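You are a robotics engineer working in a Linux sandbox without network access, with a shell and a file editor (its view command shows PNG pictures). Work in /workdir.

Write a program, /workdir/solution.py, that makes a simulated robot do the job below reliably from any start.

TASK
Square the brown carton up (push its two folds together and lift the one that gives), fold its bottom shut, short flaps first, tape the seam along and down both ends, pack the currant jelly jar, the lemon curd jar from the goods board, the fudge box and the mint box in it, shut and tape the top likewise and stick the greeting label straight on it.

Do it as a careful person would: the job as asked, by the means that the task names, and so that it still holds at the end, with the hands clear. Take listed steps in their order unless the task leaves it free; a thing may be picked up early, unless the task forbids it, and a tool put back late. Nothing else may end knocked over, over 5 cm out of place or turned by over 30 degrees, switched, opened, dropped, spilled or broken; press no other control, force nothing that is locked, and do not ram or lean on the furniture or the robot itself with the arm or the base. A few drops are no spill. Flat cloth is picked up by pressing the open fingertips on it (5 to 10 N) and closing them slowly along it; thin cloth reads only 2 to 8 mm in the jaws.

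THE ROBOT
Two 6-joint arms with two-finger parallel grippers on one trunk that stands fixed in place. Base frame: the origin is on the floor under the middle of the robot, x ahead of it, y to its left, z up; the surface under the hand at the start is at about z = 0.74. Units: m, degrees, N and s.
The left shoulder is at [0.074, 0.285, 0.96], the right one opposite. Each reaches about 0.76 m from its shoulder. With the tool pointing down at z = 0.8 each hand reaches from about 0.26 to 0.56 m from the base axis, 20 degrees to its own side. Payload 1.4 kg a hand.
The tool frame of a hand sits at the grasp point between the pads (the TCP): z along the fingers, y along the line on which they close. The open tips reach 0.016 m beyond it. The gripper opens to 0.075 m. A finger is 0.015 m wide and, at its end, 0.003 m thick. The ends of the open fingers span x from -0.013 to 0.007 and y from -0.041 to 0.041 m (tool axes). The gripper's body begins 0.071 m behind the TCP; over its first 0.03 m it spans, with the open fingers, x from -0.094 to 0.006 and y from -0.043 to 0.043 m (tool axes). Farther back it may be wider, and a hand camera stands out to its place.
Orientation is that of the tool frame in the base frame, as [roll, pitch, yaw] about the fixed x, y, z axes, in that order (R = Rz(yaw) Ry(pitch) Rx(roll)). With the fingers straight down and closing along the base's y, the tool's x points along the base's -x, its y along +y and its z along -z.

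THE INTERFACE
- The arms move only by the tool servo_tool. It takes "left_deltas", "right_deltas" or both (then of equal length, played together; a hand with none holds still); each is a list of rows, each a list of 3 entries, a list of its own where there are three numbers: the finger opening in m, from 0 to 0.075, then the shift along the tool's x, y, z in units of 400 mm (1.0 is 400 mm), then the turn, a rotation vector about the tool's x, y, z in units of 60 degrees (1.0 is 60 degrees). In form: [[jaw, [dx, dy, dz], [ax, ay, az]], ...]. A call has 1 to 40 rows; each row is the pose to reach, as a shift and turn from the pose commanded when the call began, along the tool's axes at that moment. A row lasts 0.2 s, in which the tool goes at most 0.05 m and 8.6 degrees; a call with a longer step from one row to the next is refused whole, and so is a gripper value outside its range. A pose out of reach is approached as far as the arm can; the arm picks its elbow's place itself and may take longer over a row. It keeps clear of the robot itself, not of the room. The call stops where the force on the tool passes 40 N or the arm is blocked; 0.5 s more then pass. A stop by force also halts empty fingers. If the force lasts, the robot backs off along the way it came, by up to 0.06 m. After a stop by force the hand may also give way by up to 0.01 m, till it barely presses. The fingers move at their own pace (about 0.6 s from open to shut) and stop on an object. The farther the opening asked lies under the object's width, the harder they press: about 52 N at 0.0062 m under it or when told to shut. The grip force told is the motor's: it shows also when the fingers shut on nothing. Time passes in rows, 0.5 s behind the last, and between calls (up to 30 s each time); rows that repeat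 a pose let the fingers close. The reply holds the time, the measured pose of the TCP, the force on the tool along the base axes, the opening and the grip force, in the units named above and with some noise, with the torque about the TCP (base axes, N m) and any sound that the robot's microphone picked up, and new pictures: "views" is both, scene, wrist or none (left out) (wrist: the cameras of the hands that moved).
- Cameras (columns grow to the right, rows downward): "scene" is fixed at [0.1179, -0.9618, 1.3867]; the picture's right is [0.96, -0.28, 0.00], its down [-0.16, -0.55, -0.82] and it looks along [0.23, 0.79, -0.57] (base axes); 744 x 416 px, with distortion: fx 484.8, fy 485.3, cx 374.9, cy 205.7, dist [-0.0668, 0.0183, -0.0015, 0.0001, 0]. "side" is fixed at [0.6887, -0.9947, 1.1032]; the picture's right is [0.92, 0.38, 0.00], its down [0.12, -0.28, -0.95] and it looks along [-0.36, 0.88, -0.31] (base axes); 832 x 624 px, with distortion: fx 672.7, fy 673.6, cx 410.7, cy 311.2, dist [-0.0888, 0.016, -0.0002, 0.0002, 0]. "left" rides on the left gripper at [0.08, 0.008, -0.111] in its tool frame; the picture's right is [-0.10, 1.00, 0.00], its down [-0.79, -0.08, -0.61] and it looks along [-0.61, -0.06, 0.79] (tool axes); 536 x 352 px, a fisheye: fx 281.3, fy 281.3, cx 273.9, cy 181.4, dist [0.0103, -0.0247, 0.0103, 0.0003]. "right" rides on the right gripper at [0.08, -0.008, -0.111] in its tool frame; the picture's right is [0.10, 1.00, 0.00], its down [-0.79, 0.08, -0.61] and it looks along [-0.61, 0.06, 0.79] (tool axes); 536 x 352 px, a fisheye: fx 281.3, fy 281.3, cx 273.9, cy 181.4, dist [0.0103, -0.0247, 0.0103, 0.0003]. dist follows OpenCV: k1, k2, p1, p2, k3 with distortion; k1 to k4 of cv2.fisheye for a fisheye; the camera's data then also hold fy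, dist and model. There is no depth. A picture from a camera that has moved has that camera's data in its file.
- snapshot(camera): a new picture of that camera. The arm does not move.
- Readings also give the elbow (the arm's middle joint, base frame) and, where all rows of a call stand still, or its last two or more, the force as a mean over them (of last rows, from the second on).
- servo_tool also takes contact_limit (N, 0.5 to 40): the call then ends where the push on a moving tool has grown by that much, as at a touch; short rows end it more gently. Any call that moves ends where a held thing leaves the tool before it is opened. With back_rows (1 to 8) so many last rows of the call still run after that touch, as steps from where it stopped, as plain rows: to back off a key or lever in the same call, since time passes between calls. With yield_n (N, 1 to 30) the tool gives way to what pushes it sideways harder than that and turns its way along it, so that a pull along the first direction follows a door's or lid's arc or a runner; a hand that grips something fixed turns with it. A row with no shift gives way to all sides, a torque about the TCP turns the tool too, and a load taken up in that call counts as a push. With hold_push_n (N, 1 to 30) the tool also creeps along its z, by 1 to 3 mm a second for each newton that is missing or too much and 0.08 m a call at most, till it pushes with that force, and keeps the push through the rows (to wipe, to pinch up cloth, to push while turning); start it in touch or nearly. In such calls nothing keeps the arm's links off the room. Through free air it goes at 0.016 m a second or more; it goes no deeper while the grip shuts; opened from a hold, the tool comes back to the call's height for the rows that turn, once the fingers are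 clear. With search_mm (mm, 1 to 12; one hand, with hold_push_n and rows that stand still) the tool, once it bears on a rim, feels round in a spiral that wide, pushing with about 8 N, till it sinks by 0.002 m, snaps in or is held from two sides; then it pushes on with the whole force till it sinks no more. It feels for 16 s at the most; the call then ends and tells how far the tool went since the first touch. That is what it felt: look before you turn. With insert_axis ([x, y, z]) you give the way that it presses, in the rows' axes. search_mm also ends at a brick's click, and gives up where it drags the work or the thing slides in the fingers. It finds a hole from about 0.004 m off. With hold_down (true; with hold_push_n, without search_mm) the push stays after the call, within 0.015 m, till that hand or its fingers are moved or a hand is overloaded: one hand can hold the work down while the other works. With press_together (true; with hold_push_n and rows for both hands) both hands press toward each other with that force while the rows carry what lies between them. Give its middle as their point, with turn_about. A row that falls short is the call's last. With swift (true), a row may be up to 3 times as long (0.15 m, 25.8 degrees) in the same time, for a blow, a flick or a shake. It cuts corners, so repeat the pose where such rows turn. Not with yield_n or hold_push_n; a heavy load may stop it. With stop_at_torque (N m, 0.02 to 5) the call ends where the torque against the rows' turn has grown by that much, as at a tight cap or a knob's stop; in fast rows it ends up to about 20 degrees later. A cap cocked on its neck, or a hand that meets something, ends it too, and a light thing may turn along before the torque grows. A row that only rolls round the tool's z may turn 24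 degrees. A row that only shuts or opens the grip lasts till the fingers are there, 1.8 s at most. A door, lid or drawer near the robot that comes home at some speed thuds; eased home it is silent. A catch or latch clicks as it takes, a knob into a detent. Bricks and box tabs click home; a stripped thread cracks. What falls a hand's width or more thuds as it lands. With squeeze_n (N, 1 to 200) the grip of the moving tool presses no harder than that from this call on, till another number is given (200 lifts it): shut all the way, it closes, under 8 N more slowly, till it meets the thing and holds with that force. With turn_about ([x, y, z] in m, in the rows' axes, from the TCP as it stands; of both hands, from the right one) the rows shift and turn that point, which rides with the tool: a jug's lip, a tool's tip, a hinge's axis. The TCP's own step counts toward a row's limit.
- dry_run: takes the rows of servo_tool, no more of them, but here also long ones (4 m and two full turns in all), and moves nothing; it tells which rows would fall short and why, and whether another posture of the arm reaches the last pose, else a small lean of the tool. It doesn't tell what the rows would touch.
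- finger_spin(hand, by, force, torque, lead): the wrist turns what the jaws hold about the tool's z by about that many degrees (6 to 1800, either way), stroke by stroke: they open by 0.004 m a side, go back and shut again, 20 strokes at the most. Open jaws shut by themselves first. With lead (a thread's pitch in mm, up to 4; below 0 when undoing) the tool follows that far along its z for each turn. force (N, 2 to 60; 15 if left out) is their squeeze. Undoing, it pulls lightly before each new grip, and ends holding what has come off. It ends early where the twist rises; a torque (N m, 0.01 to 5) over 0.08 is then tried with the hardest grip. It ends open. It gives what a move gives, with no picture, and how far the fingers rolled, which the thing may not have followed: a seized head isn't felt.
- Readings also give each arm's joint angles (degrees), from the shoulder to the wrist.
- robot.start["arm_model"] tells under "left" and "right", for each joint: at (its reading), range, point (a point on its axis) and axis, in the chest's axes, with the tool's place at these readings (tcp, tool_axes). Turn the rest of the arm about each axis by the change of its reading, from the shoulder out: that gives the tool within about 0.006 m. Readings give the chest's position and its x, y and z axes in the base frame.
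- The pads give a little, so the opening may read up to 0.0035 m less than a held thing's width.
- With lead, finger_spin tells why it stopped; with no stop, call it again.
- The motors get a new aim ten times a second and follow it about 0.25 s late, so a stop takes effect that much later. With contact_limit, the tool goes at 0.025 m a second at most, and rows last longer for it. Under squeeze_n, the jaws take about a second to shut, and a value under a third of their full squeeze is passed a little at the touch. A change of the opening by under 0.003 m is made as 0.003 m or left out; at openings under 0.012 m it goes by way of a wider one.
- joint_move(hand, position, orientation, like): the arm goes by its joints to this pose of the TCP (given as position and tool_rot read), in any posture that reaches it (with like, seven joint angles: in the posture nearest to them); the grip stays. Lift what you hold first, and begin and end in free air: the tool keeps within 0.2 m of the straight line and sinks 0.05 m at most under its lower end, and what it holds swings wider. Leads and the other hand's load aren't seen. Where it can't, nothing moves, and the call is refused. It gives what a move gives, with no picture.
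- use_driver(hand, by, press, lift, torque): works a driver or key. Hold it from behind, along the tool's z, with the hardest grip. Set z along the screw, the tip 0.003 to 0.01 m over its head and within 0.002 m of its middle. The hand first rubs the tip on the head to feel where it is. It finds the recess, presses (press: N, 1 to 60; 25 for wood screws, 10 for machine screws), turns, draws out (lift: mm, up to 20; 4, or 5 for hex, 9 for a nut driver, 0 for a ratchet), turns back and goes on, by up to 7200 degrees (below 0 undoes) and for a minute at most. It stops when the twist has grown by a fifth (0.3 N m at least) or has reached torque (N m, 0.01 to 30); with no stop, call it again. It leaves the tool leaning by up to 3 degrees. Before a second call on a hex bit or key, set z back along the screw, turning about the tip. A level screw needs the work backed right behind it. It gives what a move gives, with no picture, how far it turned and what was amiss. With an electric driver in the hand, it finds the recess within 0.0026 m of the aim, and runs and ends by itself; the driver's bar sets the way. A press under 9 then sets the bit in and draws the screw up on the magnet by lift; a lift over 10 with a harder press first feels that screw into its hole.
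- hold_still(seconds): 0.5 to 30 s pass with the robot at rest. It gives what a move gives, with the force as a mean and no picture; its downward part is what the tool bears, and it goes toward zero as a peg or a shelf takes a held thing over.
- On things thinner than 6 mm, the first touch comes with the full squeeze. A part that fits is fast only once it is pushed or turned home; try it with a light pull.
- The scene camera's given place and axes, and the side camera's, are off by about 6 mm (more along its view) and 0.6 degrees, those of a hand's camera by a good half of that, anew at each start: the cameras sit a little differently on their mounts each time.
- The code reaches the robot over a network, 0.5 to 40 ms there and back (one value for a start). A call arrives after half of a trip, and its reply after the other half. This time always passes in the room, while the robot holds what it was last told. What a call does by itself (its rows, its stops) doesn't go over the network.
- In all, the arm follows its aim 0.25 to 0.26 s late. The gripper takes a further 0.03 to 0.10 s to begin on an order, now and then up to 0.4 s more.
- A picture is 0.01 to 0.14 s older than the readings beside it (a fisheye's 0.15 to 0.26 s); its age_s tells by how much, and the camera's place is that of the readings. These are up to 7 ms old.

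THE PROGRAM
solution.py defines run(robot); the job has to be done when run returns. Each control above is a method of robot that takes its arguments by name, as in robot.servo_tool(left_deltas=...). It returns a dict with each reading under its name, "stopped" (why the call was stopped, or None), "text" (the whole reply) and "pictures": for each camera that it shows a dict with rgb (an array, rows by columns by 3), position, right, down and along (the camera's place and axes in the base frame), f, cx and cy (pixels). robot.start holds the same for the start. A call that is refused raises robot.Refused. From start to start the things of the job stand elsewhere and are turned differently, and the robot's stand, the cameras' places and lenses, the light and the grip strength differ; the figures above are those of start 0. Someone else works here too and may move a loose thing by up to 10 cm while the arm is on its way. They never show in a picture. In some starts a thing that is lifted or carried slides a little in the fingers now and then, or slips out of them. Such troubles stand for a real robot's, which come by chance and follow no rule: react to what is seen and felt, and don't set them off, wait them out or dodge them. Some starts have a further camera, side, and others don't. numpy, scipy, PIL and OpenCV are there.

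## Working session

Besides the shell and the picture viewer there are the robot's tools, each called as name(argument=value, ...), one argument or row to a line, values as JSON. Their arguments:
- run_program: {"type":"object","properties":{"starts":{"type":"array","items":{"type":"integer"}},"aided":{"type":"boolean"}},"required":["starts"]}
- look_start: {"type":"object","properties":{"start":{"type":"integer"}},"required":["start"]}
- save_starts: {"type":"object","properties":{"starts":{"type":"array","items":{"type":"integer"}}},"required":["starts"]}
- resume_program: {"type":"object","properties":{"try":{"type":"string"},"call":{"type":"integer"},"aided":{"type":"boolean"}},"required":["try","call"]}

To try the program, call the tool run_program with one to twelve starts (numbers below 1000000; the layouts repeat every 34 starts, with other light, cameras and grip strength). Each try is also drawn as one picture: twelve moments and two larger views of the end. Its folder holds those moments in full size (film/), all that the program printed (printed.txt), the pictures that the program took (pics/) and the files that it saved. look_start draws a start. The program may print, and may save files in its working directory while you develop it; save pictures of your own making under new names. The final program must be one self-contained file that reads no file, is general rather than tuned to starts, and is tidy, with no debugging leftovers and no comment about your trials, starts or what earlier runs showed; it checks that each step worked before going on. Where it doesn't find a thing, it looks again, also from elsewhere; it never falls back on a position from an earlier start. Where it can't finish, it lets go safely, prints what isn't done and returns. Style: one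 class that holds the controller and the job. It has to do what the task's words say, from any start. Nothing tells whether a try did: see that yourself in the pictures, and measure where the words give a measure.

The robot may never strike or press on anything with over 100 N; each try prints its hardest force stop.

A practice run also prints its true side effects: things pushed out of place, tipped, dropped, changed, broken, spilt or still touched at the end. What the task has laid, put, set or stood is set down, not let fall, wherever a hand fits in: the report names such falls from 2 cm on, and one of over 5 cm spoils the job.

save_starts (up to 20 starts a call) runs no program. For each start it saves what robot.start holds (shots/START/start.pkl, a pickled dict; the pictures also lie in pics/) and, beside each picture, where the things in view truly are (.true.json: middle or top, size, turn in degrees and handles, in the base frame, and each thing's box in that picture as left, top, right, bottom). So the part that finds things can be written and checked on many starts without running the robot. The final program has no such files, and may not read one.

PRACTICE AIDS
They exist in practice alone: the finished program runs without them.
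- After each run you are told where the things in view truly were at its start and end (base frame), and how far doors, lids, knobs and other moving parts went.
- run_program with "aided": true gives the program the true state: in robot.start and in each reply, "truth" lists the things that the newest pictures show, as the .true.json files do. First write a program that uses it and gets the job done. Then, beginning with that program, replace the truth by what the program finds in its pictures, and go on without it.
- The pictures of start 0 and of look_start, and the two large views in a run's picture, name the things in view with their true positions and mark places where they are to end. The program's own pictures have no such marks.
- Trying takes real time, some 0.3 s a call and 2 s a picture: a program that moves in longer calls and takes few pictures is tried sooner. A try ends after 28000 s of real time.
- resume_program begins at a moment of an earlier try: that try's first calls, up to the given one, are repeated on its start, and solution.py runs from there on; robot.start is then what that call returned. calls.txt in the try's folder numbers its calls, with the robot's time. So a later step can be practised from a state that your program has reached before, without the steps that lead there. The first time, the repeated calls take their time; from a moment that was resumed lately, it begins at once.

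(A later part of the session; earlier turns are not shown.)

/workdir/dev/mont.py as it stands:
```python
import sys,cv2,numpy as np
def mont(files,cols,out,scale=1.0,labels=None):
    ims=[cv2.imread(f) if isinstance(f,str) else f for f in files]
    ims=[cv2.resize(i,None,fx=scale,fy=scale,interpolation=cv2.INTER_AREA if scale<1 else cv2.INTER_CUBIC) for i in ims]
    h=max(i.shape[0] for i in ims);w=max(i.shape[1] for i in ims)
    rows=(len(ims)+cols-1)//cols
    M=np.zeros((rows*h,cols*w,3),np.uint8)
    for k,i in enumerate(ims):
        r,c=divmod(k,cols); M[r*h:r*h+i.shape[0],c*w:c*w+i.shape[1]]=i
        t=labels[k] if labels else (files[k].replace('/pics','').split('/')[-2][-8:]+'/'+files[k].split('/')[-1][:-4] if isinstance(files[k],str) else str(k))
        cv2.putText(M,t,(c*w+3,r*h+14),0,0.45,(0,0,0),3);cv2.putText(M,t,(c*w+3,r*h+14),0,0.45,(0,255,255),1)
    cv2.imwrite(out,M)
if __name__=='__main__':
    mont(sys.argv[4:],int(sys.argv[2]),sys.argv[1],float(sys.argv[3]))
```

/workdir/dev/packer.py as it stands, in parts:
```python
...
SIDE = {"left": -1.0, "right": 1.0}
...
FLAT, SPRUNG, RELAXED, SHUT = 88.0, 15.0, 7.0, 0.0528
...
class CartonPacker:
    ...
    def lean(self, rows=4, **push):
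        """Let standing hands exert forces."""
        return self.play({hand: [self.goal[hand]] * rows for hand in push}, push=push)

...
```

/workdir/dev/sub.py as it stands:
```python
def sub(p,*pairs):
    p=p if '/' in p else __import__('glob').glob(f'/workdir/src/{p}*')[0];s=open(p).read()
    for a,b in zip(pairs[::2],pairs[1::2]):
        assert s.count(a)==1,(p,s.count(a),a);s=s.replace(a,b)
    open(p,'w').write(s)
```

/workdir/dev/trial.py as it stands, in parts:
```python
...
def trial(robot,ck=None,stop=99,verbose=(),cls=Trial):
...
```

resume_program(
  try="071_start27",
  call=136,
  aided=true,
)

```text
start 27: the program ran to its end; ended at 773 s after 192 calls; force stops 0; side effects: none; picture: runs/076_start27/film.png
truly, at the start (base frame, m): brown carton middle [0.479, -0.176, 0.742], turned -99.0 degrees; currant jelly jar middle [0.366, 0.055, 0.784], turned 92.0 degrees; brown carton inside top [0.435, -0.169, 0.818], turned -99.0 degrees; lemon curd jar middle [0.364, 0.145, 0.784], turned 92.0 degrees; fudge box middle [0.461, 0.058, 0.769], turned 92.0 degrees; mint box middle [0.459, 0.148, 0.769], turned 92.0 degrees; greeting label middle [0.61, 0.105, 0.815], turned -98.0 degrees; brown carton front bottom flap middle [0.391, -0.163, 0.742], turned to 0.0 degrees (shut 90.0, open 0.0); brown carton left bottom flap middle [0.399, -0.133, 0.748], turned to 0.0 degrees (shut 90.0, open 0.0); brown carton back bottom flap middle [0.368, -0.311, 0.751], turned to 0.0 degrees (shut 90.0, open 0.0); brown carton left wall middle [0.483, -0.146, 0.748], turned to 2.0 degrees (shut 90.0, open 0.0); brown carton right bottom flap middle [0.368, -0.341, 0.744], turned to -0.0 degrees (shut 90.0, open 0.0); brown carton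 back wall middle [0.456, -0.324, 0.751], turned to 178.0 degrees (shut 90.0, open 0.0); brown carton right wall middle [0.452, -0.354, 0.744], turned to 2.0 degrees (shut 90.0, open 0.0); brown carton left top flap middle [0.567, -0.159, 0.748], turned to 0.0 degrees (shut 90.0, open 0.0); brown carton front top flap middle [0.567, -0.189, 0.742], turned to 0.0 degrees (shut 90.0, open 0.0)
truly, at the end (base frame, m): brown carton middle [0.444, -0.197, 0.742], turned 110.0 degrees; currant jelly jar middle [0.366, 0.055, 0.784], turned 92.0 degrees; lemon curd jar middle [0.364, 0.145, 0.784], turned 92.0 degrees; fudge box middle [0.461, 0.058, 0.769], turned 92.0 degrees; mint box middle [0.459, 0.148, 0.769], turned 92.0 degrees; greeting label middle [0.61, 0.105, 0.815], turned -98.0 degrees; brown carton back top flap middle [0.36, -0.225, 0.895], turned to 0.9 degrees (shut 90.0, open 0.0); brown carton back wall middle [0.443, -0.195, 0.895], turned to 91.1 degrees (shut 90.0, open 0.0); brown carton right top flap middle [0.327, -0.124, 0.818], turned to -1.0 degrees (shut 90.0, open 0.0); brown carton left top flap middle [0.4, -0.325, 0.819], turned to 1.0 degrees (shut 90.0, open 0.0); brown carton right wall middle [0.407, -0.096, 0.819], turned to 88.9 degrees (shut 90.0, open 0.0); brown carton left wall middle [0.48, -0.297, 0.819], turned to 88.9 degrees (shut 90.0, open 0.0); brown carton back bottom flap middle [0.491, -0.178, 0.857], turned to 89.7 degrees (shut 90.0, open 0.0); brown carton left bottom flap middle [0.511, -0.245, 0.818], turned to 89.8 degrees (shut 90.0, open 0.0); brown carton front bottom flap middle [0.492, -0.18, 0.78], turned to 90.1 degrees (shut 90.0, open 0.0); brown carton front top flap middle [0.361, -0.228, 0.742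], turned to 1.0 degrees (shut 90.0, open 0.0)
truly, parts that move: brown carton front bottom flap turns from 90 (shut) to 0 (open) degrees: 0 at the start, 0 to 90.3 on the way, 90.1 at the end; brown carton left bottom flap turns from 90 (shut) to 0 (open) degrees: 0 at the start, 0 to 90 on the way, 89.8 at the end; brown carton back bottom flap turns from 90 (shut) to 0 (open) degrees: 0 at the start, 0 to 90.3 on the way, 89.7 at the end; brown carton left wall turns from 90 (shut) to 0 (open) degrees: 2 at the start, 2 to 89 on the way, 88.9 at the end; brown carton right bottom flap turns from 90 (shut) to 0 (open) degrees: -0 at the start, -0 to 90 on the way, 89.8 at the end; brown carton back wall turns from 90 (shut) to 0 (open) degrees: 178 at the start, 91 to 178 on the way, 91.1 at the end; brown carton right wall turns from 90 (shut) to 0 (open) degrees: 2 at the start, 2 to 89 on the way, 88.9 at the end; brown carton left top flap turns from 90 (shut) to 0 (open) degrees: 0 at the start, 0 to 1 on the way, 1 at the end
2 2 -0] o41/9 r0 w21.8 
[187] 473s lay_tape:1825 l[431 -103 921] e[-2 -1 1] o57/8 r1 w0.0 r[504 -293 873] e[-2 4 -1] o38/9 r1 w21.8 rip 
[188] 476s lay_tape:1828 r[501 -293 902] e[-5 3 -7] o43/9 r2 w21.8 rip rip 
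[189] 478s lay_tape:1830 l[431 -103 921] e[-1 -1 1] o61/9 r0 w0.0 r[503 -294 907] e[-3 2 -2] o47/10 r1 w21.8 
[190] 480s lay_tape:1831 r[494 -272 946] e[3 2 2] o38/8 r0 w21.8 
[192] 483s lay_tape:1832 r[491 -273 932] e[0 1 -0] o40/10 r0 w21.8 
[193] 485s lay_tape:1832 l[431 -103 921] e[-1 -1 1] o61/9 r0 w0.0 r[489 -273 929] e[-1 1 -4] o5/1 r1 w21.8 rip 
[194] 486s lay_tape:1833 l[431 -103 921] e[-1 -1 1] o60/9 r1 w0.0 r[489 -272 929] e[-2 2 -3] o23/5 r1 w21.8 
[196] 500s lay_tape:1834 r[377 -110 927] e[-3 5 -5] o8/3 r1 w21.8 rip rip rip rip rip rip rip rip rip 
[197] 501s lay_tape:1835 l[431 -104 921] e[-1 -1 1] o61/10 r1 w0.0 r[381 -116 932] e[1 -1 -1] o30/5 r1 w21.8 
[198] 504s lay_tape:1836 r[361 -87 921] e[1 -3 12] o9/4 r6 w21.8 
[200] 507s lay_tape:1837 r[366 -95 909] e[0 -0 1] o22/3 r1 w21.8 
[201] 508s lay_tape:1837 l[433 -104 921] e[0 -1 1] o67/12 r1 w0.0 r[368 -101 911] e[2 -6 2] o34/11 r1 w21.8 rip 
[202] 511s lay_tape:1840 r[369 -100 877] e[2 -3 4] o33/12 r1 w21.8 rip 
[203] 512s lay_tape:1840 r[369 -100 872] e[2 -3 3] o33/12 r1 w21.8 rip 
[204] 515s lay_tape:1844 r[368 -102 872] e[0 -5 -1] o41/10 r2 w21.8 snap 
[205] 516s lay_tape:1847 l[432 -104 921] e[-0 -1 1] o61/10 r1 w0.0 r[367 -100 873] e[-0 -3 -1] o34/6 r1 w21.8 
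[206] 519s lay_tape:1848 r[354 -75 959] e[0 2 -1] o33/5 r1 w21.8 
[207] 520s lay_tape:1849 l[432 -104 920] e[-0 -1 -0] o6/1 r1 w0.0 
[208] 521s lay_tape:1850 l[432 -103 942] e[-0 -0 -3] o1/1 r1 w0.0 
[219] 560s inspect(2) [441 -197 867] 126 err [-5 1 1] [0 -0 0] shear 2/1 fit 0.55 bl90/90 br90/90 bf90/90 bb90/90
[233] 587s inspect(2) [432 -193 867] 110 err [-6 -0 1] [0 -0 0] shear 2/1 fit 0.52 bl90/90 br90/90 bf90/90 bb90/90
[249] 616s inspect(2) [469 -178 818] 110 err [-6 -1 -0] [0 0 -0] shear 2/1 fit 0.48 
[264] 647s inspect(2) [506 -164 818] 109 err [-6 -0 -0] [0 0 -0] shear 2/1 fit 0.57 
[278] 678s inspect(2) [438 -196 818] 110 err [-5 1 -0] [0 0 -0] shear 2/1 fit 0.45 
[293] 706s inspect(2) [474 -182 818] 109 err [-6 -0 -0] [0 -0 -0] shear 2/1 fit 0.63 
[309] 739s inspect(2) [511 -169 818] 108 err [-6 -1 -0] [0 0 0] shear 2/1 fit 0.64 
[328] 773s inspect(5) [438 -197 818] 110 err [-6 -0 -0] [0 0 -0] shear 2/1 fit 0.72 
[328] 773s FAILED turning it over Unfinished('the carton does not turn over') ['turn_over:1944']
```

```bash
cd /workdir; sed -n '1,200p' runs/076_start27/log.txt | cut -c1-200 | grep -v "^   \[" | awk 'NR<=45 || (NR>75 && NR<135)'
```

```text
[137] 368s rest:618 l[356 442 967] e[-2 1 -1] o3/0 r0 w0.0 
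[138] 371s reach_for:1149 r[391 -576 806] e[-1 -1 -0] o6/1 r0 w50.0 
[140] 373s take_gun:1715 r[430 -574 758] e[-0 1 1] o4/0 r0 w50.0 
[141] 375s take_gun:1717 r[430 -575 758] e[0 1 1] o4/0 r0 w21.8 
[142] 377s take_gun:1719 r[431 -575 795] e[1 0 -2] o39/7 r0 w21.8 
[143] 379s put_down:1729 r[254 -600 788] e[-2 -0 1] o14/4 r0 w21.8 
[144] 381s put_down:1731 r[255 -600 760] e[-1 -1 1] o13/4 r0 w21.8 
[145] 382s put_down:1733 r[254 -600 759] e[-1 -1 2] o9/1 r1 w21.8 
[146] 383s leave:1489 r[255 -599 758] e[-1 0 1] o6/1 r1 w49.8 
[147] 384s leave:1490 r[224 -608 805] e[0 4 -1] o9/1 r0 w49.8 
[148] 388s pinch:1895 l[413 -40 849] e[-0 0 2] o7/1 r0 w0.0 
[149] 391s pinch:1895 r[537 -261 850] e[-1 2 3] o5/1 r0 w0.0 
[151] 395s pinch:1897 l[421 -55 848] e[-1 1 1] o4/0 r0 w0.0 r[530 -247 843] e[-0 0 -4] o6/1 r1 w0.0 
[152] 396s pinch:1898 l[420 -55 847] e[-2 1 0] o48/10 r1 w0.0 r[525 -246 844] e[-4 1 -3] o39/9 r1 w0.0 
[153] 398s pinch:1901 l[399 -81 847] e[2 -0 -0] o57/11 r0 w0.0 r[514 -266 848] e[-1 0 1] o35/10 r0 w0.0 
[154] 399s pinch:1901 l[374 -105 847] e[3 1 -0] o61/12 r0 w0.0 r[500 -285 848] e[1 0 1] o35/10 r0 w0.0 
[155] 401s pinch:1902 l[373 -103 845] e[2 2 -2] o5/0 r0 w0.0 r[499 -287 846] e[0 -3 -1] o1/1 r0 w0.0 
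[156] 402s pinch:1903 l[360 -87 843] e[0 2 -4] o6/1 r1 w0.0 r[510 -302 848] e[-1 -1 1] o4/0 r0 w0.0 
[157] 404s lookout:1123 l[343 -130 1032] e[1 1 2] o4/1 r0 w0.0 
[159] 409s lookout:1123 r[420 -307 1032] e[1 0 -2] o7/1 r0 w0.0 
[160] 409s inspect(2) [437 -197 867] 125 err [-6 -0 1] [-0 0 0] shear 2/1 fit 0.58 bl84/87 br84/88 bf45/40 bb41/44
[161] 420s reach_for:1149 r[238 -605 813] e[-1 1 -0] o5/1 r0 w50.5 
[163] 421s take_gun:1715 r[244 -600 754] e[-2 1 -0] o5/1 r0 w50.5 
[165] 425s take_gun:1717 r[245 -602 754] e[-1 0 -0] o1/0 r0 w21.8 
[166] 426s take_gun:1719 r[247 -599 794] e[1 2 -1] o23/4 r0 w21.8 
[167] 431s tack:1795 l[398 -137 1001] e[1 2 1] o7/1 r0 w74.6 
[169] 435s tack:1797 l[395 -139 946] e[-2 1 6] o59/9 r0 w74.6 
[170] 437s tack:1799 l[397 -141 925] e[0 -2 4] o84/15 r1 w26.2 
[171] 444s tack:1804 r[490 -276 950] e[-3 1 1] o41/10 r1 w21.8 
[173] 447s tack:1805 r[492 -276 934] e[-0 0 1] o39/9 r0 w21.8 
[174] 449s tack:1805 l[397 -142 925] e[0 -2 3] o84/15 r1 w26.2 r[489 -276 929] e[-4 1 -4] o4/0 r1 w21.8 rip 
[175] 450s tack:1806 l[397 -142 925] e[0 -3 3] o85/15 r1 w26.2 r[489 -275 929] e[-4 1 -4] o22/5 r1 w21.8 
[176] 455s tack:1807 r[434 -195 929] e[-3 2 -4] o25/5 r1 w21.8 rip rip rip 
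[177] 456s tack:1808 l[398 -142 925] e[0 -3 4] o84/15 r1 w26.2 r[434 -194 929] e[-3 3 -4] o46/9 r1 w21.8 
[178] 458s tack:1809 r[497 -279 1023] e[3 -0 -0] o39/8 r1 w21.8 snap 
[179] 460s tack:1810 l[397 -139 927] e[0 -0 -4] o9/1 r0 w26.2 
[180] 461s tack:1811 l[396 -140 976] e[-1 -0 -4] o10/1 r1 w26.2 
[181] 462s lay_tape:1821 r[513 -307 876] e[-2 2 2] o33/9 r1 w21.8 
[182] 466s lay_tape:1822 l[432 -101 939] e[-0 1 -1] o6/1 r0 w0.0 
[183] 467s lay_tape:1823 l[433 -103 924] e[0 -0 5] o10/1 r0 w0.0 
[184] 468s lay_tape:1824 l[432 -103 921] e[-1 -1 1] o61/9 r0 w0.0 
[186] 472s lay_tape:1825 r[508 -295 874] e[2 2 -0] o41/9 r0 w21.8 
[187] 473s lay_tape:1825 l[431 -103 921] e[-2 -1 1] o57/8 r1 w0.0 r[504 -293 873] e[-2 4 -1] o38/9 r1 w21.8 rip 
[188] 476s lay_tape:1828 r[501 -293 902] e[-5 3 -7] o43/9 r2 w21.8 rip rip 
[189] 478s lay_tape:1830 l[431 -103 921] e[-1 -1 1] o61/9 r0 w0.0 r[503 -294 907] e[-3 2 -2] o47/10 r1 w21.8 
[226] 577s pinch:1901 l[383 -96 846] e[-2 3 -1] o59/11 r1 w0.0 r[479 -291 842] e[-12 1 -5] o39/10 r3 w0.0 
[227] 578s pinch:1901 l[394 -90 847] e[-1 2 0] o51/10 r0 w0.0 r[462 -295 841] e[-13 2 -6] o40/10 r3 w0.0 
[228] 580s pinch:1902 l[395 -90 846] e[-0 2 -1] o2/0 r0 w0.0 r[464 -296 844] e[-11 1 -3] o5/1 r3 w0.0 
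[229] 581s pinch:1903 l[387 -75 845] e[-0 -1 -2] o5/1 r0 w0.0 r[471 -311 848] e[-11 5 1] o3/0 r3 w0.0 
[230] 583s lookout:1123 l[342 -130 1029] e[1 0 -2] o8/1 r0 w0.0 
[232] 587s lookout:1123 r[418 -306 1033] e[-1 1 0] o2/1 r1 w0.0 
[233] 587s inspect(2) [432 -193 867] 110 err [-6 -0 1] [0 -0 0] shear 2/1 fit 0.52 bl90/90 br90/90 bf90/90 bb90/90
[234] 591s pinch:1895 l[343 -87 868] e[0 2 1] o5/1 r1 w0.0 
[235] 594s pinch:1895 r[430 -328 866] e[-0 1 -1] o2/1 r0 w0.0 
[238] 600s pinch:1897 l[349 -105 867] e[-0 1 -0] o4/1 r0 w0.0 r[423 -313 864] e[-1 -0 -3] o5/1 r1 w0.0 
[239] 601s pinch:1898 l[348 -105 866] e[-1 0 -1] o46/10 r0 w0.0 r[422 -312 863] e[-2 0 -4] o40/10 r1 w0.0 
[240] 603s pinch:1901 l[365 -100 924] e[1 0 -7] o54/11 r1 w0.0 r[434 -307 929] e[-4 0 -2] o40/9 r1 w0.0 
[241] 604s pinch:1901 l[379 -96 934] e[2 -1 3] o39/8 r1 w0.0 r[450 -303 931] e[-2 -0 -1] o37/10 r1 w0.0 
[242] 606s pinch:1901 l[430 -79 909] e[6 -1 10] o32/7 r2 w0.0 r[502 -285 908] e[2 1 9] o38/10 r1 w0.0 
[243] 608s pinch:1901 l[427 -76 866] e[3 2 2] o36/8 r1 w0.0 r[496 -283 865] e[-3 2 1] o39/9 r2 w0.0 
[244] 609s pinch:1902 l[427 -76 863] e[3 3 -1] o7/1 r0 w0.0 r[499 -285 863] e[0 -0 -1] o4/1 r1 w0.0 
[245] 610s pinch:1903 l[417 -61 860] e[-1 -1 -5] o6/1 r0 w0.0 r[506 -303 868] e[0 1 4] o5/1 r1 w0.0 
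[246] 613s lookout:1123 l[368 -121 977] e[3 0 -5] o11/1 r1 w0.0 
[248] 616s lookout:1123 r[418 -287 984] e[-1 0 -1] o2/1 r0 w0.0 
[249] 616s inspect(2) [469 -178 818] 110 err [-6 -1 -0] [0 0 -0] shear 2/1 fit 0.48 
[250] 622s pinch:1895 l[387 -70 839] e[-0 2 -1] o5/0 r0 w0.0 
[251] 626s pinch:1895 r[476 -312 836] e[-1 0 -4] o7/1 r1 w0.0 
[253] 629s pinch:1897 l[393 -89 842] e[-1 0 2] o4/1 r0 w0.0 r[470 -295 836] e[-0 -0 -4] o6/1 r1 w0.0 
[254] 630s pinch:1898 l[392 -89 841] e[-1 0 0] o45/9 r0 w0.0 r[469 -294 836] e[-1 1 -5] o42/10 r1 w0.0 
[255] 633s pinch:1901 l[388 -90 885] e[-1 1 -4] o56/11 r1 w0.0 r[463 -295 889] e[-3 2 -0] o39/8 r1 w0.0 
[256] 633s pinch:1901 l[385 -92 887] e[1 0 -2] o49/10 r0 w0.0 r[458 -298 887] e[-3 1 -1] o39/8 r1 w0.0 
[257] 636s pinch:1901 l[428 -75 858] e[-2 -1 -3] o43/9 r1 w0.0 r[506 -280 861] e[-2 1 -0] o40/9 r1 w0.0 
[258] 637s pinch:1901 l[429 -76 840] e[-2 -1 10] o33/9 r0 w0.0 r[508 -280 839] e[-0 1 8] o41/10 r0 w0.0 
[259] 638s pinch:1902 l[429 -73 833] e[-2 2 2] o7/0 r1 w0.0 r[508 -280 832] e[1 1 1] o6/1 r1 w0.0 
[260] 639s pinch:1903 l[423 -55 828] e[-0 1 -3] o5/1 r1 w0.0 r[516 -299 833] e[1 0 2] o5/1 r1 w0.0 
[261] 642s lookout:1123 l[373 -101 955] e[0 0 -1] o8/1 r1 w0.0 
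[263] 647s lookout:1123 r[424 -277 973] e[3 1 4] o5/1 r0 w0.0 
[264] 647s inspect(2) [506 -164 818] 109 err [-6 -0 -0] [0 0 -0] shear 2/1 fit 0.57 
[265] 654s pinch:1895 l[460 -42 821] e[-3 2 3] o8/0 r0 w0.0 
[266] 658s pinch:1895 r[548 -285 811] e[-1 -1 -8] o11/1 r1 w0.0 
[269] 664s pinch:1897 l[470 -60 820] e[0 -0 1] o5/1 r0 w0.0 r[543 -269 816] e[0 -1 -3] o8/1 r0 w0.0 
[270] 665s pinch:1898 l[469 -61 819] e[-0 -1 1] o41/8 r0 w0.0 r[541 -267 817] e[-2 0 -2] o45/9 r1 w0.0 
[271] 667s pinch:1901 l[437 -78 819] e[4 -1 1] o48/9 r1 w0.0 r[506 -283 816] e[-2 -1 -3] o42/9 r1 w0.0 
[272] 669s pinch:1901 l[399 -93 819] e[5 -1 0] o52/10 r1 w0.0 r[473 -299 816] e[-2 -1 -2] o41/9 r1 w0.0 
[273] 670s pinch:1902 l[400 -94 819] e[5 -1 0] o5/0 r1 w0.0 r[474 -300 817] e[-1 -2 -1] o4/1 r0 w0.0 
[274] 671s pinch:1903 l[387 -75 814] e[-0 -1 -5] o6/1 r1 w0.0 r[483 -316 821] e[0 -0 3] o4/0 r0 w0.0 
[275] 674s lookout:1123 l[342 -131 984] e[0 -1 2] o4/0 r0 w0.0 
[277] 678s lookout:1123 r[419 -307 985] e[-1 1 -0] o1/1 r0 w0.0 
[278] 678s inspect(2) [438 -196 818] 110 err [-5 1 -0] [0 0 -0] shear 2/1 fit 0.45 
[279] 682s pinch:1895 l[358 -88 841] e[1 1 0] o4/0 r0 w0.0 
[280] 685s pinch:1895 r[443 -331 838] e[-0 -1 -2] o5/1 r1 w0.0 
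[282] 689s pinch:1897 l[364 -105 842] e[1 1 1] o4/1 r0 w0.0 r[438 -314 837] e[-0 -1 -4] o6/1 r1 w0.0 
[283] 690s pinch:1898 l[364 -105 842] e[0 1 1] o47/9 r0 w0.0 r[437 -313 837] e[-1 0 -3] o42/10 r1 w0.0 
[284] 692s pinch:1901 l[360 -107 884] e[1 1 -4] o58/11 r1 w0.0 r[431 -314 887] e[-2 1 -2] o39/9 r1 w0.0 
[285] 693s pinch:1901 l[356 -108 886] e[2 2 -2] o52/10 r0 w0.0 r[424 -316 887] e[-4 1 -2] o39/9 r1 w0.0 
[286] 695s pinch:1901 l[401 -93 861] e[-0 -0 0] o44/9 r0 w0.0 r[475 -299 861] e[0 1 0] o38/10 r1 w0.0 
[287] 697s pinch:1901 l[400 -92 841] e[-1 0 10] o35/9 r0 w0.0 r[474 -298 837] e[-1 1 6] o39/10 r1 w0.0 
[288] 698s pinch:1902 l[401 -91 833] e[0 2 2] o8/0 r0 w0.0 r[475 -299 829] e[-0 0 -1] o4/0 r1 w0.0 
[289] 699s pinch:1903 l[394 -73 828] e[-0 1 -3] o5/1 r0 w0.0 r[483 -318 833] e[1 0 3] o5/1 r1 w0.0 
[290] 702s lookout:1123 l[347 -114 957] e[1 0 1] o3/1 r0 w0.0 
[292] 706s lookout:1123 r[344 -285 961] e[-1 1 -1] o2/1 r0 w0.0 
[293] 706s inspect(2) [474 -182 818] 109 err [-6 -0 -0] [0 -0 -0] shear 2/1 fit 0.63 
[294] 712s pinch:1895 l[394 -72 840] e[-0 2 -1] o5/1 r1 w0.0 
[295] 714s pinch:1895 r[476 -317 839] e[-1 -1 -2] o5/1 r1 w0.0 
```

View /workdir/runs/076_start27/film.png

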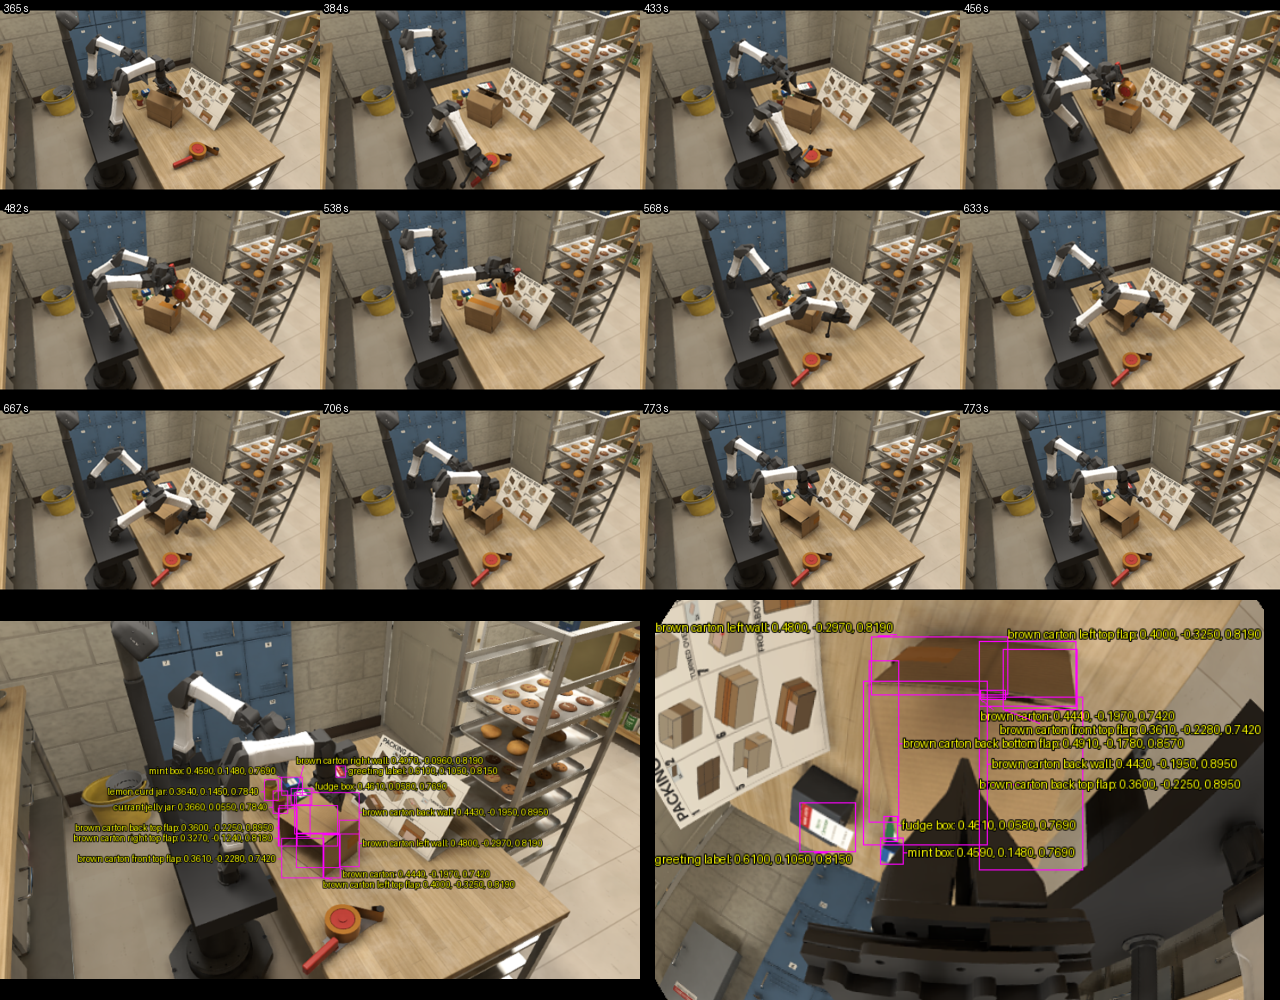

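```bash
cd /workdir
python3 - <<'EOF'
import sys;sys.path.insert(0,'/workdir/dev')
from sub import sub
sub('78_','(-0.048, 0.0), (0.0785','(-0.052, -0.008), (0.0785','(-0.04, 0.022), (SHUT, -0.0785), 0.04','(-0.038, -0.022), (SHUT, -0.0785), 0.045',
'np.hypot(*arm) + 0.012','np.hypot(*arm) + 0.01','[:2, 3]) > 0.06','[:2, 3]) > 0.08',
'self.lean(**{h: 8 * SIDE','self.lean(**{h: 7 * SIDE','push={h: 8 * SIDE','push={h: 7 * SIDE')
EOF
cat > solution.py <<'EOF'
import sys;sys.path.insert(0,'/workdir/dev')
from trial import *
def run(robot):
    trial(robot,{27:'076/s4'} if robot.start['time']>0 else None)
EOF
```

```text
(no output)
```

resume_program(
  try="076_start27",
  call=219,
  aided=true,
)

```text
start 27: the program ran to its end; ended at 765 s after 108 calls; force stops 0; side effects: none; picture: runs/077_start27/film.png
truly, at the start (base frame, m): brown carton middle [0.479, -0.176, 0.742], turned -99.0 degrees; currant jelly jar middle [0.366, 0.055, 0.784], turned 92.0 degrees; brown carton inside top [0.435, -0.169, 0.818], turned -99.0 degrees; lemon curd jar middle [0.364, 0.145, 0.784], turned 92.0 degrees; fudge box middle [0.461, 0.058, 0.769], turned 92.0 degrees; mint box middle [0.459, 0.148, 0.769], turned 92.0 degrees; greeting label middle [0.61, 0.105, 0.815], turned -98.0 degrees; brown carton front bottom flap middle [0.391, -0.163, 0.742], turned to 0.0 degrees (shut 90.0, open 0.0); brown carton left bottom flap middle [0.399, -0.133, 0.748], turned to 0.0 degrees (shut 90.0, open 0.0); brown carton back bottom flap middle [0.368, -0.311, 0.751], turned to 0.0 degrees (shut 90.0, open 0.0); brown carton left wall middle [0.483, -0.146, 0.748], turned to 2.0 degrees (shut 90.0, open 0.0); brown carton right bottom flap middle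 [0.368, -0.341, 0.744], turned to -0.0 degrees (shut 90.0, open 0.0); brown carton back wall middle [0.456, -0.324, 0.751], turned to 178.0 degrees (shut 90.0, open 0.0); brown carton right wall middle [0.452, -0.354, 0.744], turned to 2.0 degrees (shut 90.0, open 0.0); brown carton left top flap middle [0.567, -0.159, 0.748], turned to 0.0 degrees (shut 90.0, open 0.0); brown carton front top flap middle [0.567, -0.189, 0.742], turned to 0.0 degrees (shut 90.0, open 0.0)
truly, at the end (base frame, m): brown carton middle [0.381, -0.24, 0.793], turned 125.0 degrees; currant jelly jar middle [0.49, -0.227, 0.783], turned 48.0 degrees; brown carton inside top [0.444, -0.196, 0.748], turned 125.0 degrees; lemon curd jar middle [0.364, 0.145, 0.784], turned 92.0 degrees; fudge box middle [0.461, 0.058, 0.769], turned 92.0 degrees; mint box middle [0.459, 0.148, 0.769], turned 92.0 degrees; greeting label middle [0.61, 0.105, 0.815], turned -98.0 degrees; goods board middle [0.412, 0.101, 0.744], turned 92.0 degrees; brown carton right top flap middle [0.382, -0.108, 0.877], turned to -0.0 degrees (shut 90.0, open 0.0); brown carton right wall middle [0.382, -0.108, 0.792], turned to 88.9 degrees (shut 90.0, open 0.0); label feeder middle [0.636, 0.102, 0.777], turned -98.0 degrees; brown carton back top flap middle [0.505, -0.15, 0.881], turned to 0.8 degrees (shut 90.0, open 0.0); brown carton back wall middle [0.505, -0.15, 0.792], turned to 91.1 degrees (shut 90.0, open 0.0); brown carton back bottom flap middle [0.474, -0.172, 0.742], turned to 89.9 degrees (shut 90.0, open 0.0); brown carton front top flap middle [0.382, -0.24, 0.881], turned to 1.2 degrees (shut 90.0, open 0.0); brown carton front bottom flap middle [0.412, -0.218, 0.742], turned to 90.2 degrees (shut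 90.0, open 0.0)
truly, parts that move: brown carton front bottom flap turns from 90 (shut) to 0 (open) degrees: 0 at the start, 0 to 90.3 on the way, 90.2 at the end; brown carton left bottom flap turns from 90 (shut) to 0 (open) degrees: 0 at the start, 0 to 90 on the way, 89.8 at the end; brown carton back bottom flap turns from 90 (shut) to 0 (open) degrees: 0 at the start, 0 to 90.3 on the way, 89.9 at the end; brown carton left wall turns from 90 (shut) to 0 (open) degrees: 2 at the start, 2 to 89 on the way, 88.9 at the end; brown carton right bottom flap turns from 90 (shut) to 0 (open) degrees: -0 at the start, -0 to 90 on the way, 89.9 at the end; brown carton back wall turns from 90 (shut) to 0 (open) degrees: 178 at the start, 91 to 178 on the way, 91.1 at the end; brown carton right wall turns from 90 (shut) to 0 (open) degrees: 2 at the start, 2 to 89 on the way, 88.9 at the end; brown carton left top flap turns from 90 (shut) to 0 (open) degrees: 0 at the start, 0 to 0 on the way, 0 at the end
[233] 584s inspect(2) [432 -195 867] 110 err [-6 -0 1] [0 -0 0] shear 2/1 fit 0.51 bl90/90 br90/90 bf90/90 bb90/90
[254] 619s inspect(5) [465 -183 818] 111 err [-6 -1 -0] [0 0 -0] shear 2/1 fit 0.71 
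[270] 649s inspect(2) [482 -177 793] 109 err [-6 -1 0] [0 0 -0] shear 2/1 fit 0.54 
[284] 679s inspect(2) [438 -197 793] 125 err [-5 -2 0] [-0 0 0] shear 2/1 fit 0.53 
[292] 697s found currant jelly jar [361 54] err [-5 -1] 0
[298] 705s found currant jelly jar [361 45] err [-5 -10] 0
[303] 712s found currant jelly jar [361 53] err [-5 -2] 0
[308] 719s found currant jelly jar [361 53] err [-5 -2] 0
[322] 748s inspect(2) [437 -194 793] 124 err [-6 2 1] [0 -0 -1] shear 2/1 fit 0.45 
[327] 765s FAILED packing the lemon curd jar Unfinished("a place is out of the right arm's reach") ['<lambda>:2117', 'pack:2010', 'reach_for:1155', 'line:557']
```

```bash
cd /workdir; grep -v "pinch" runs/077_start27/log.txt | cut -c1-200 | tail -52; ls runs/077_start27/pics | tail -30; cat src/50_fit.py
```

```text
[230] 580s lookout:1123 l[343 -130 1028] e[1 1 -2] o8/1 r0 w0.0 
[232] 584s lookout:1123 r[420 -306 1034] e[1 1 1] o4/0 r0 w0.0 
[233] 584s inspect(2) [432 -195 867] 110 err [-6 -0 1] [0 -0 0] shear 2/1 fit 0.51 bl90/90 br90/90 bf90/90 bb90/90
[246] 610s lookout:1123 l[371 -122 979] e[1 1 -2] o8/1 r1 w0.0 
[248] 613s lookout:1123 r[424 -287 982] e[1 -0 -2] o4/1 r0 w0.0 
[250] 618s lookout:1123 l[355 -113 1006] e[2 1 0] o4/1 r0 w0.0 
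[252] 619s lookout:1123 r[418 -304 1008] e[1 0 -1] o6/1 r0 w0.0 
[254] 619s inspect(5) [465 -183 818] 111 err [-6 -1 -0] [0 0 -0] shear 2/1 fit 0.71 
[267] 644s lookout:1123 l[369 -61 1020] e[1 -1 -5] o1/0 r0 w0.0 
[269] 649s lookout:1123 r[468 -264 966] e[4 0 -3] o6/0 r0 w0.0 
[270] 649s inspect(2) [482 -177 793] 109 err [-6 -1 0] [0 0 -0] shear 2/1 fit 0.54 
[281] 674s lookout:1123 l[342 -130 956] e[-0 1 -0] o4/1 r1 w0.0 
[283] 679s lookout:1123 r[367 -301 946] e[-1 1 -4] o5/1 r1 w0.0 
[284] 679s inspect(2) [438 -197 793] 125 err [-5 -2 0] [-0 0 0] shear 2/1 fit 0.53 
[284] 679s real 466 cpu 18 CK s5
[285] 685s rest:618 l[358 443 967] e[-0 2 -1] o5/1 r0 w0.0 
[286] 690s reach_for:1149 r[352 59 856] e[2 1 -2] o5/1 r0 w74.9 
[290] 695s reach_for:1155 r[352 56 886] e[1 -1 -2] o10/1 r1 w74.9 
[291] 697s lookout:1123 r[331 12 867] e[2 0 -3] o4/1 r0 w0.0 
[292] 697s found currant jelly jar [361 54] err [-5 -1] 0
[293] 700s reach_for:1149 r[353 57 860] e[1 1 2] o4/1 r0 w75.0 
[296] 703s reach_for:1155 r[352 56 885] e[1 -0 -3] o8/1 r1 w75.0 
[297] 705s lookout:1123 r[330 11 868] e[0 0 -3] o4/1 r1 w0.0 
[298] 705s found currant jelly jar [361 45] err [-5 -10] 0
[299] 709s reach_for:1149 r[352 48 859] e[1 1 1] o3/1 r0 w74.9 
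[301] 710s reach_for:1155 r[352 47 884] e[1 -0 -4] o10/1 r1 w74.9 
[302] 712s lookout:1123 r[330 1 868] e[1 -1 -2] o3/1 r1 w0.0 
[303] 712s found currant jelly jar [361 53] err [-5 -2] 0
[304] 716s reach_for:1149 r[352 57 859] e[0 2 1] o2/1 r0 w75.0 
[306] 717s reach_for:1155 r[352 55 884] e[1 -0 -4] o10/2 r1 w75.0 
[307] 719s lookout:1123 r[331 10 869] e[1 1 -1] o3/1 r0 w0.0 
[308] 719s found currant jelly jar [361 53] err [-5 -2] 0
[309] 721s reach_for:1157 r[352 56 859] e[0 0 1] o3/1 r0 w74.6 
[310] 723s pack:2012 r[364 52 790] e[1 -1 1] o6/1 r0 w74.6 
[311] 725s pack:2014 r[365 51 787] e[2 -1 -2] o4/1 r0 w53.2 
[312] 726s pack:2018 r[366 51 836] e[2 -1 -3] o20/3 r1 w53.2 
[313] 731s pack:2024 r[493 -235 984] e[1 1 1] o13/3 r0 w53.2 
[314] 732s pack:2025 r[493 -235 903] e[1 1 -0] o8/2 r0 w53.2 
[315] 735s pack:2027 r[494 -236 807] e[1 -0 2] o6/2 r0 w53.2 
[316] 737s pack:2029 r[484 -236 791] e[-8 -1 -1] o12/1 r2 w53.2 
[317] 738s pack:2030 r[491 -234 792] e[-1 2 -0] o6/0 r1 w61.2 
[318] 741s pack:2031 r[493 -234 948] e[1 2 -5] o10/1 r1 w61.2 
[319] 746s lookout:1123 l[370 -51 908] e[1 0 -1] o4/1 r1 w0.0 
[321] 748s lookout:1123 r[409 -289 968] e[0 -0 -1] o4/0 r0 w0.0 
[322] 748s inspect(2) [437 -194 793] 124 err [-6 2 1] [0 -0 -1] shear 2/1 fit 0.45 
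[322] 748s real 559 cpu 27 CK s6
[323] 757s rest:618 l[359 441 968] e[1 -0 -1] o5/1 r0 w0.0 
[324] 761s reach_for:1149 r[346 148 861] e[-2 2 3] o5/1 r0 w74.6 
[327] 765s FAILED packing the lemon curd jar Unfinished("a place is out of the right arm's reach") ['<lambda>:2117', 'pack:2010', 'reach_for:1155', 'line:557']
[327] 765s real 580 cpu 29 CK failed
308_left.json
308_left.png
310_right.json
310_right.png
323_left.json
323_left.png
325_right.json
325_right.png
331_right.json
331_right.png
334_right.json
334_right.png
337_right.json
337_right.png
340_right.json
340_right.png
342_right.json
342_right.png
345_right.json
345_right.png
347_right.json
347_right.png
350_right.json
350_right.png
363_left.json
363_left.png
365_right.json
365_right.png
370_right.json
370_right.png

    # ------------------------------------------------------------------ matching shapes to pictures

    @staticmethod
    def tones(rgb):
        """Redness, blueness and lightness of colours, on a log scale."""
        return np.log(rgb.astype(np.float32) + 10) @ np.float32([[1, 0, 0], [-1, -1, 1], [0, 1, 0]])

    def slopes(self, rgb):
        """Colour gradients as complex numbers (down the rows + i along them), in units of the picture's grain."""
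        tones = cv2.GaussianBlur(self.tones(rgb) * np.float32([1.5, 1.5, 1]), (0, 0), 0.9)
        slopes = cv2.Sobel(tones, -1, 0, 1) + np.complex64(1j) * cv2.Sobel(tones, -1, 1, 0)
        return slopes / (2 * np.median(np.linalg.norm(slopes[::3, ::3], axis=-1)) + 0.004)

    @staticmethod
    def edge_field(slopes, floor=1.0):
        """Strength and doubled direction of the edges, much the same for faint and for strong ones."""
        field = (slopes ** 2).sum(-1) / (cv2.GaussianBlur((np.abs(slopes) ** 2).sum(-1), (0, 0), 2.5) + floor)
        field = np.dstack([field.real, field.imag]).astype(np.float32)
        return field - cv2.GaussianBlur(field, (0, 0), 8)

    @staticmethod
    def outline(parts, spacing=0.006):
        """Points and directions along the edges of boxes and the upper rims of round parts."""
        points, ways = [], []
        for part in parts:
            half = part.half
            if part.rounding:
                axes = spin(2, np.linspace(0, 360, int(9 * half[0] / spacing) + 6, endpoint=False))
                lines = [(axes @ (half * [1, 0, 1]), axes[..., 1])]
            else:
                lines = []
                for axis, signs in itertools.product(np.flatnonzero(half > 0.005), [(1, 1), (1, -1), (-1, 1), (-1, -1)]):
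                    count, way = int(2 * half[axis] / spacing), np.eye(3)[axis]
                    along = ((np.arange(count) + 0.5) * 2 / count - 1)[:, None] * way
                    if axis or signs[1] not in part.seamless:
                        lines.append((half * (np.insert(signs, axis, 0) + along), np.tile(way, (count, 1))))
            points += [place(part.frame, line) for line, _ in lines]
            ways += [way @ part.frame[:3, :3].T for _, way in lines]
        return np.vstack(points), np.vstack(ways)

    @staticmethod
    def in_sight(eye, points, solids):
        """Which points have no solid between them and the eye."""
        free = np.ones(len(points), bool)
        for solid in solids:
            start = (points - solid.frame[:3, 3]) @ solid.frame[:3, :3]
            way = (eye - points) @ solid.frame[:3, :3] + 1e-12
            half = solid.half - 0.0002 - np.array([0.3, 0.3, 0]) * solid.rounding
            times = np.array([(-half - start) / way, (half - start) / way])
            enter, leave = times.min(0).max(1), times.max(0).min(1)
            free &= (enter > leave) | (leave < 0) | (enter > 1)
        return free

    def sighted(self, view, points, ways, solids):
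        """Which edge points a picture shows, and the doubled direction across each edge there."""
        uv = self.project(view, points)
        along = (self.project(view, points + 0.001 * ways) - uv) @ [1j, 1]
        seen = self.resample(view, points[None])[1][0] & self.in_sight(view.frame[:3, 3], points, solids)
        seen &= np.abs(along) * np.linalg.norm(points - view.frame[:3, 3], axis=1) > 0.0003 * view.focal[0]
        across = -(along[seen] / np.abs(along[seen])) ** 2
        return seen, np.c_[across.real, across.imag]

    def support(self, view, points, across, blur=0.0):
        """How well edge points [option, point] lie on a picture's edges, blurred by so many metres."""
        if not view.fields:
            view.fields[0] = self.edge_field(self.slopes(view.rgb))
        width = round(blur * view.focal[0] / np.linalg.norm(points[0].mean(0) - view.frame[:3, 3]))
        if width not in view.fields:
            view.fields[width] = cv2.GaussianBlur(view.fields[0], (0, 0), width) * np.hypot(1, width / 1.3)
        values, seen = self.resample(view, points, view.fields[width])
        return (values * across).sum(-1) * seen

    def occluders(self, name):
        return [box for key, box in self.obstacles.items() if not key.startswith((name, "table", "leaflet"))]

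    def match(self, views, name, parts, frame, reach=0.012, turn=6.0, finest=0.0015, plane=np.eye(3)):
        """Slide and turn a shape in a plane until its edges lie on the pictures': its frame and how well it fits."""
        steps = np.array(list(itertools.product(range(-3, 4), range(-3, 4), range(-3, 4) if turn else [0]))) / 3
        while True:
            local, ways = self.outline(parts, 0.006 if reach < 0.006 else 0.012)
            frames = pose(frame[:3, 3] + steps * [reach, reach, 0] @ plane.T,
                          plane @ spin(2, steps[:, 2] * turn) @ plane.T @ frame[:3, :3])
            solids = self.posed(parts, frame) + self.occluders(name)
            total, count = np.zeros(len(steps)), 0
            for view in views:
                seen, across = self.sighted(view, place(frame, local), ways @ frame[:3, :3].T, solids)
                if seen.any():
                    total += self.support(view, place(frames, local[seen]), across, reach / 4).sum(1)
                    count += seen.sum()
            frame = frames[np.argmax(total - 1e-6 * np.abs(steps).sum(1))]
            if reach < finest:
                return frame, total.max() / (count + 0.1 * len(local))
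            reach, turn = reach / 2.5, turn / 2.5

    @staticmethod
    def posed(parts, frame):
        return [block(frame @ part.frame, 2 * part.half, part.rounding, part.seamless) for part in parts]

    def level_field(self, views, points):
        """The edges that all pictures agree on at a level grid of points."""
        total, weights = 0, 0.5
        for view in views:
            rgb, seen = self.resample(view, points)
            steep = unit(view.frame[:3, 3] - points)[..., 2]
            weight = cv2.erode(np.float32(seen * np.clip(3 * steep - 1, 0, 1)), np.ones((5, 5)))[..., None]
            if weight.any():
                tones = cv2.GaussianBlur(self.tones(rgb) * np.float32([1.5, 1.5, 1]), (0, 0), 0.7)
                slopes = cv2.Sobel(tones, -1, 0, 1) + np.complex64(1j) * cv2.Sobel(tones, -1, 1, 0)
                total = total + weight * slopes / np.hypot(np.linalg.norm(slopes, axis=-1, keepdims=True), 0.15)
                weights = weights + weight
        return self.edge_field(total / weights + np.zeros(points.shape), 0.03)

    def likely_places(self, views, parts, frame, reach, turns):
        """Frames within reach of a given one at which a shape's top outline is seen, the likeliest first."""
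        points, ways = self.outline(self.posed(parts, frame), 0.002)
        top = (points[:, 2] > points[:, 2].max() - 0.013) & (np.abs(ways[:, 2]) < 0.2)
        top &= self.in_sight(frame[:3, 3] + 50 * UP, points, self.posed(parts, frame))
        level, points, ways = points[top, 2].mean(), (points[top] - frame[:3, 3]) @ [1, 1j, 0], ways[top] @ [1, 1j, 0]
        step = max(0.002, np.abs(points).max() / 65)
        half = int(np.abs(points).max() / step) + 3
        far = np.broadcast_to(reach, 2) + half * step
        grid = self.grid(pose(np.r_[frame[:2, 3], level]), (-far[0], far[0]), (-far[1], far[1]), step)
        field = cv2.GaussianBlur(self.level_field(views, grid), (0, 0), 0.8)
        angles = np.arange(-turns, turns + 0.01, 2.5 * np.degrees(1 / half))
        scores = []
        for turn in np.exp(1j * np.radians(angles)):
            at, across = points * turn / step + half * (1 + 1j), -(ways * turn) ** 2 / len(points)
            pattern = np.zeros((2 * half + 1, 2 * half + 1, 2), np.float32)
            np.add.at(pattern, (np.rint(at.real).astype(int), np.rint(at.imag).astype(int)), np.c_[across.real, across.imag])
            scores.append(cv2.matchTemplate(field, pattern, cv2.TM_CCORR))
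        best, which = np.max(scores, 0), np.argmax(scores, 0)
        peaks = sorted(zip(*np.nonzero(best >= cv2.dilate(best, np.ones((9, 9))))), key=lambda at: -best[at])[:25]
        return [(pose(np.r_[grid[i + half, j + half, :2], frame[2, 3]], spin(2, angles[which[i, j]]) @ frame[:3, :3]),
                 best[i, j]) for i, j in peaks]

    def hue_share(self, views, frame, hues):
        """For those in view of some points (in a frame) that should each have a hue: the share of pictures that agree."""
        shares = []
        for hue, point in hues:
            points, agree = self.grid(pose(place(frame, point)), (-0.005, 0.006), (-0.005, 0.006), 0.005), [[0] * 3]
            for view in views:
                rgb, seen = self.resample(view, points)
                agree.append((self.tones(rgb[seen]) - self.wood[view.name]) @ HUES[hue] > 1)
            shares += [np.concatenate(agree).mean()] * (sum(map(len, agree)) > 3)
        return shares or [0.0 if hues else 1.0]
```

```bash
cd /workdir; cat dev/show.py dev/lk.py; cd runs/077_start27/pics; python3 /workdir/dev/mont.py /workdir/tmp/m1.png 3 1 331_right.png 334_right.png 340_right.png 370_right.png 363_left.png 365_right.png; ls ..
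```

```text
"show.py run cols scale cam:idx ... (idx into that camera's pictures, or a call number if 3 digits); optional crop x0,y0,x1,y1 after @"
import sys,glob,cv2
from mont import mont
run=glob.glob(f'/workdir/runs/{sys.argv[1]}*')[0];ims=[];L=[]
for a in sys.argv[4:]:
    a,_,crop=a.partition('@');cam,idx=a.split(':');fs=sorted(glob.glob(f'{run}/pics/*_{cam}.png'),key=lambda f:int(f.split('/')[-1].split('_')[0])) if cam!='film' else sorted(glob.glob(run+'/film/*.png'))
    if '~' in idx: sel=fs[slice(*[int(k) if k else None for k in idx.split('~')])]
    else: sel=[fs[int(k)] for k in idx.split(',')]
    for f in sel:
        im=cv2.imread(f)
        if crop:x0,y0,x1,y1=map(int,crop.split(','));im=im[y0:y1,x0:x1]
        ims.append((255*(im/255.)**.8).astype('uint8'));L.append(f.split('/')[-1][:-4])
mont(ims,int(sys.argv[2]),'/workdir/tmp/m1.png',float(sys.argv[3]),L)
"replay a saved inspect"
import sys,glob;sys.path.insert(0,'/workdir/dev')
from trial import *
from mont import mont
def get(f):
    d=SimpleNamespace(**pickle.load(open(f,'rb')));run=os.path.dirname(f)
    b=Trial(Fake(3),os.path.basename(run)+'/'+os.path.basename(sorted(glob.glob(run+'/s[0-9]*.pkl')+glob.glob(run+'/failed.pkl'))[0])[:-4])
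    b.__dict__.update(d.before);b.bends=dict(b.bends);b.note('carton',d.expected);return b,d
def paint(b,v,parts,col=(0,255,0),im=None):
    im=v.rgb[...,::-1].copy() if im is None else im;p,w=b.outline(parts,.004);seen,_=b.sighted(v,p,w,list(parts)+b.occluders('carton'))
    for u in b.project(v,p[seen]):cv2.circle(im,tuple(np.int32(u).tolist()),0,col,-1)
    return im
if __name__=='__main__':
    b,d=get(glob.glob(f'/workdir/runs/{sys.argv[1]}*/look{sys.argv[2]}.pkl')[0]);F,sh,be=d.truth
    P=b.posed(b.plates(sh,{**b.bends,**be}).values(),F)
    mont([paint(b,v,P) for v in d.V],3,'/workdir/tmp/m1.png',1,[v.name for v in d.V])
    b.shear=sh;b.bends.update(be)
    for v in d.V:
        t=time.time();G,fit=b.match([v],'carton',b.parts('carton'),F,.008,3);print(v.name,round(fit,2),fmt((G-F)[:3,3],1e3),round(time.time()-t,1))
calls.txt
failed.pkl
film
film.png
log.txt
look233.pkl
look254.pkl
look270.pkl
look284.pkl
look322.pkl
packer_copy.txt
pics
printed.txt
s5.pkl
s6.pkl
solution.pyTraceback (most recent call last):
  File "/workdir/dev/mont.py", line 14, in <module>
    mont(sys.argv[4:],int(sys.argv[2]),sys.argv[1],float(sys.argv[3]))
    ~~~~^^^^^^^^^^^^^^^^^^^^^^^^^^^^^^^^^^^^^^^^^^^^^^^^^^^^^^^^^^^^^^
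  File "/workdir/dev/mont.py", line 10, in mont
    t=labels[k] if labels else (files[k].replace('/pics','').split('/')[-2][-8:]+'/'+files[k].split('/')[-1][:-4] if isinstance(files[k],str) else str(k))
                                ~~~~~~~~~~~~~~~~~~~~~~~~~~~~~~~~~~~~~~~^^^^
IndexError: list index out of range
```

View /workdir/tmp/m1.png

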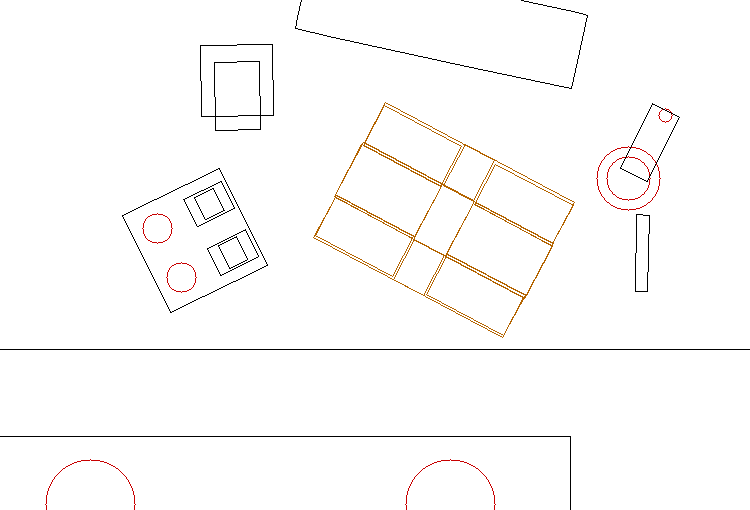

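```bash
cd /workdir; P=runs/077_start27/pics; python3 dev/mont.py /workdir/tmp/m1.png 3 1 $P/331_right.png $P/334_right.png $P/340_right.png $P/370_right.png $P/363_left.png $P/365_right.png
```

```text
(no output)
```

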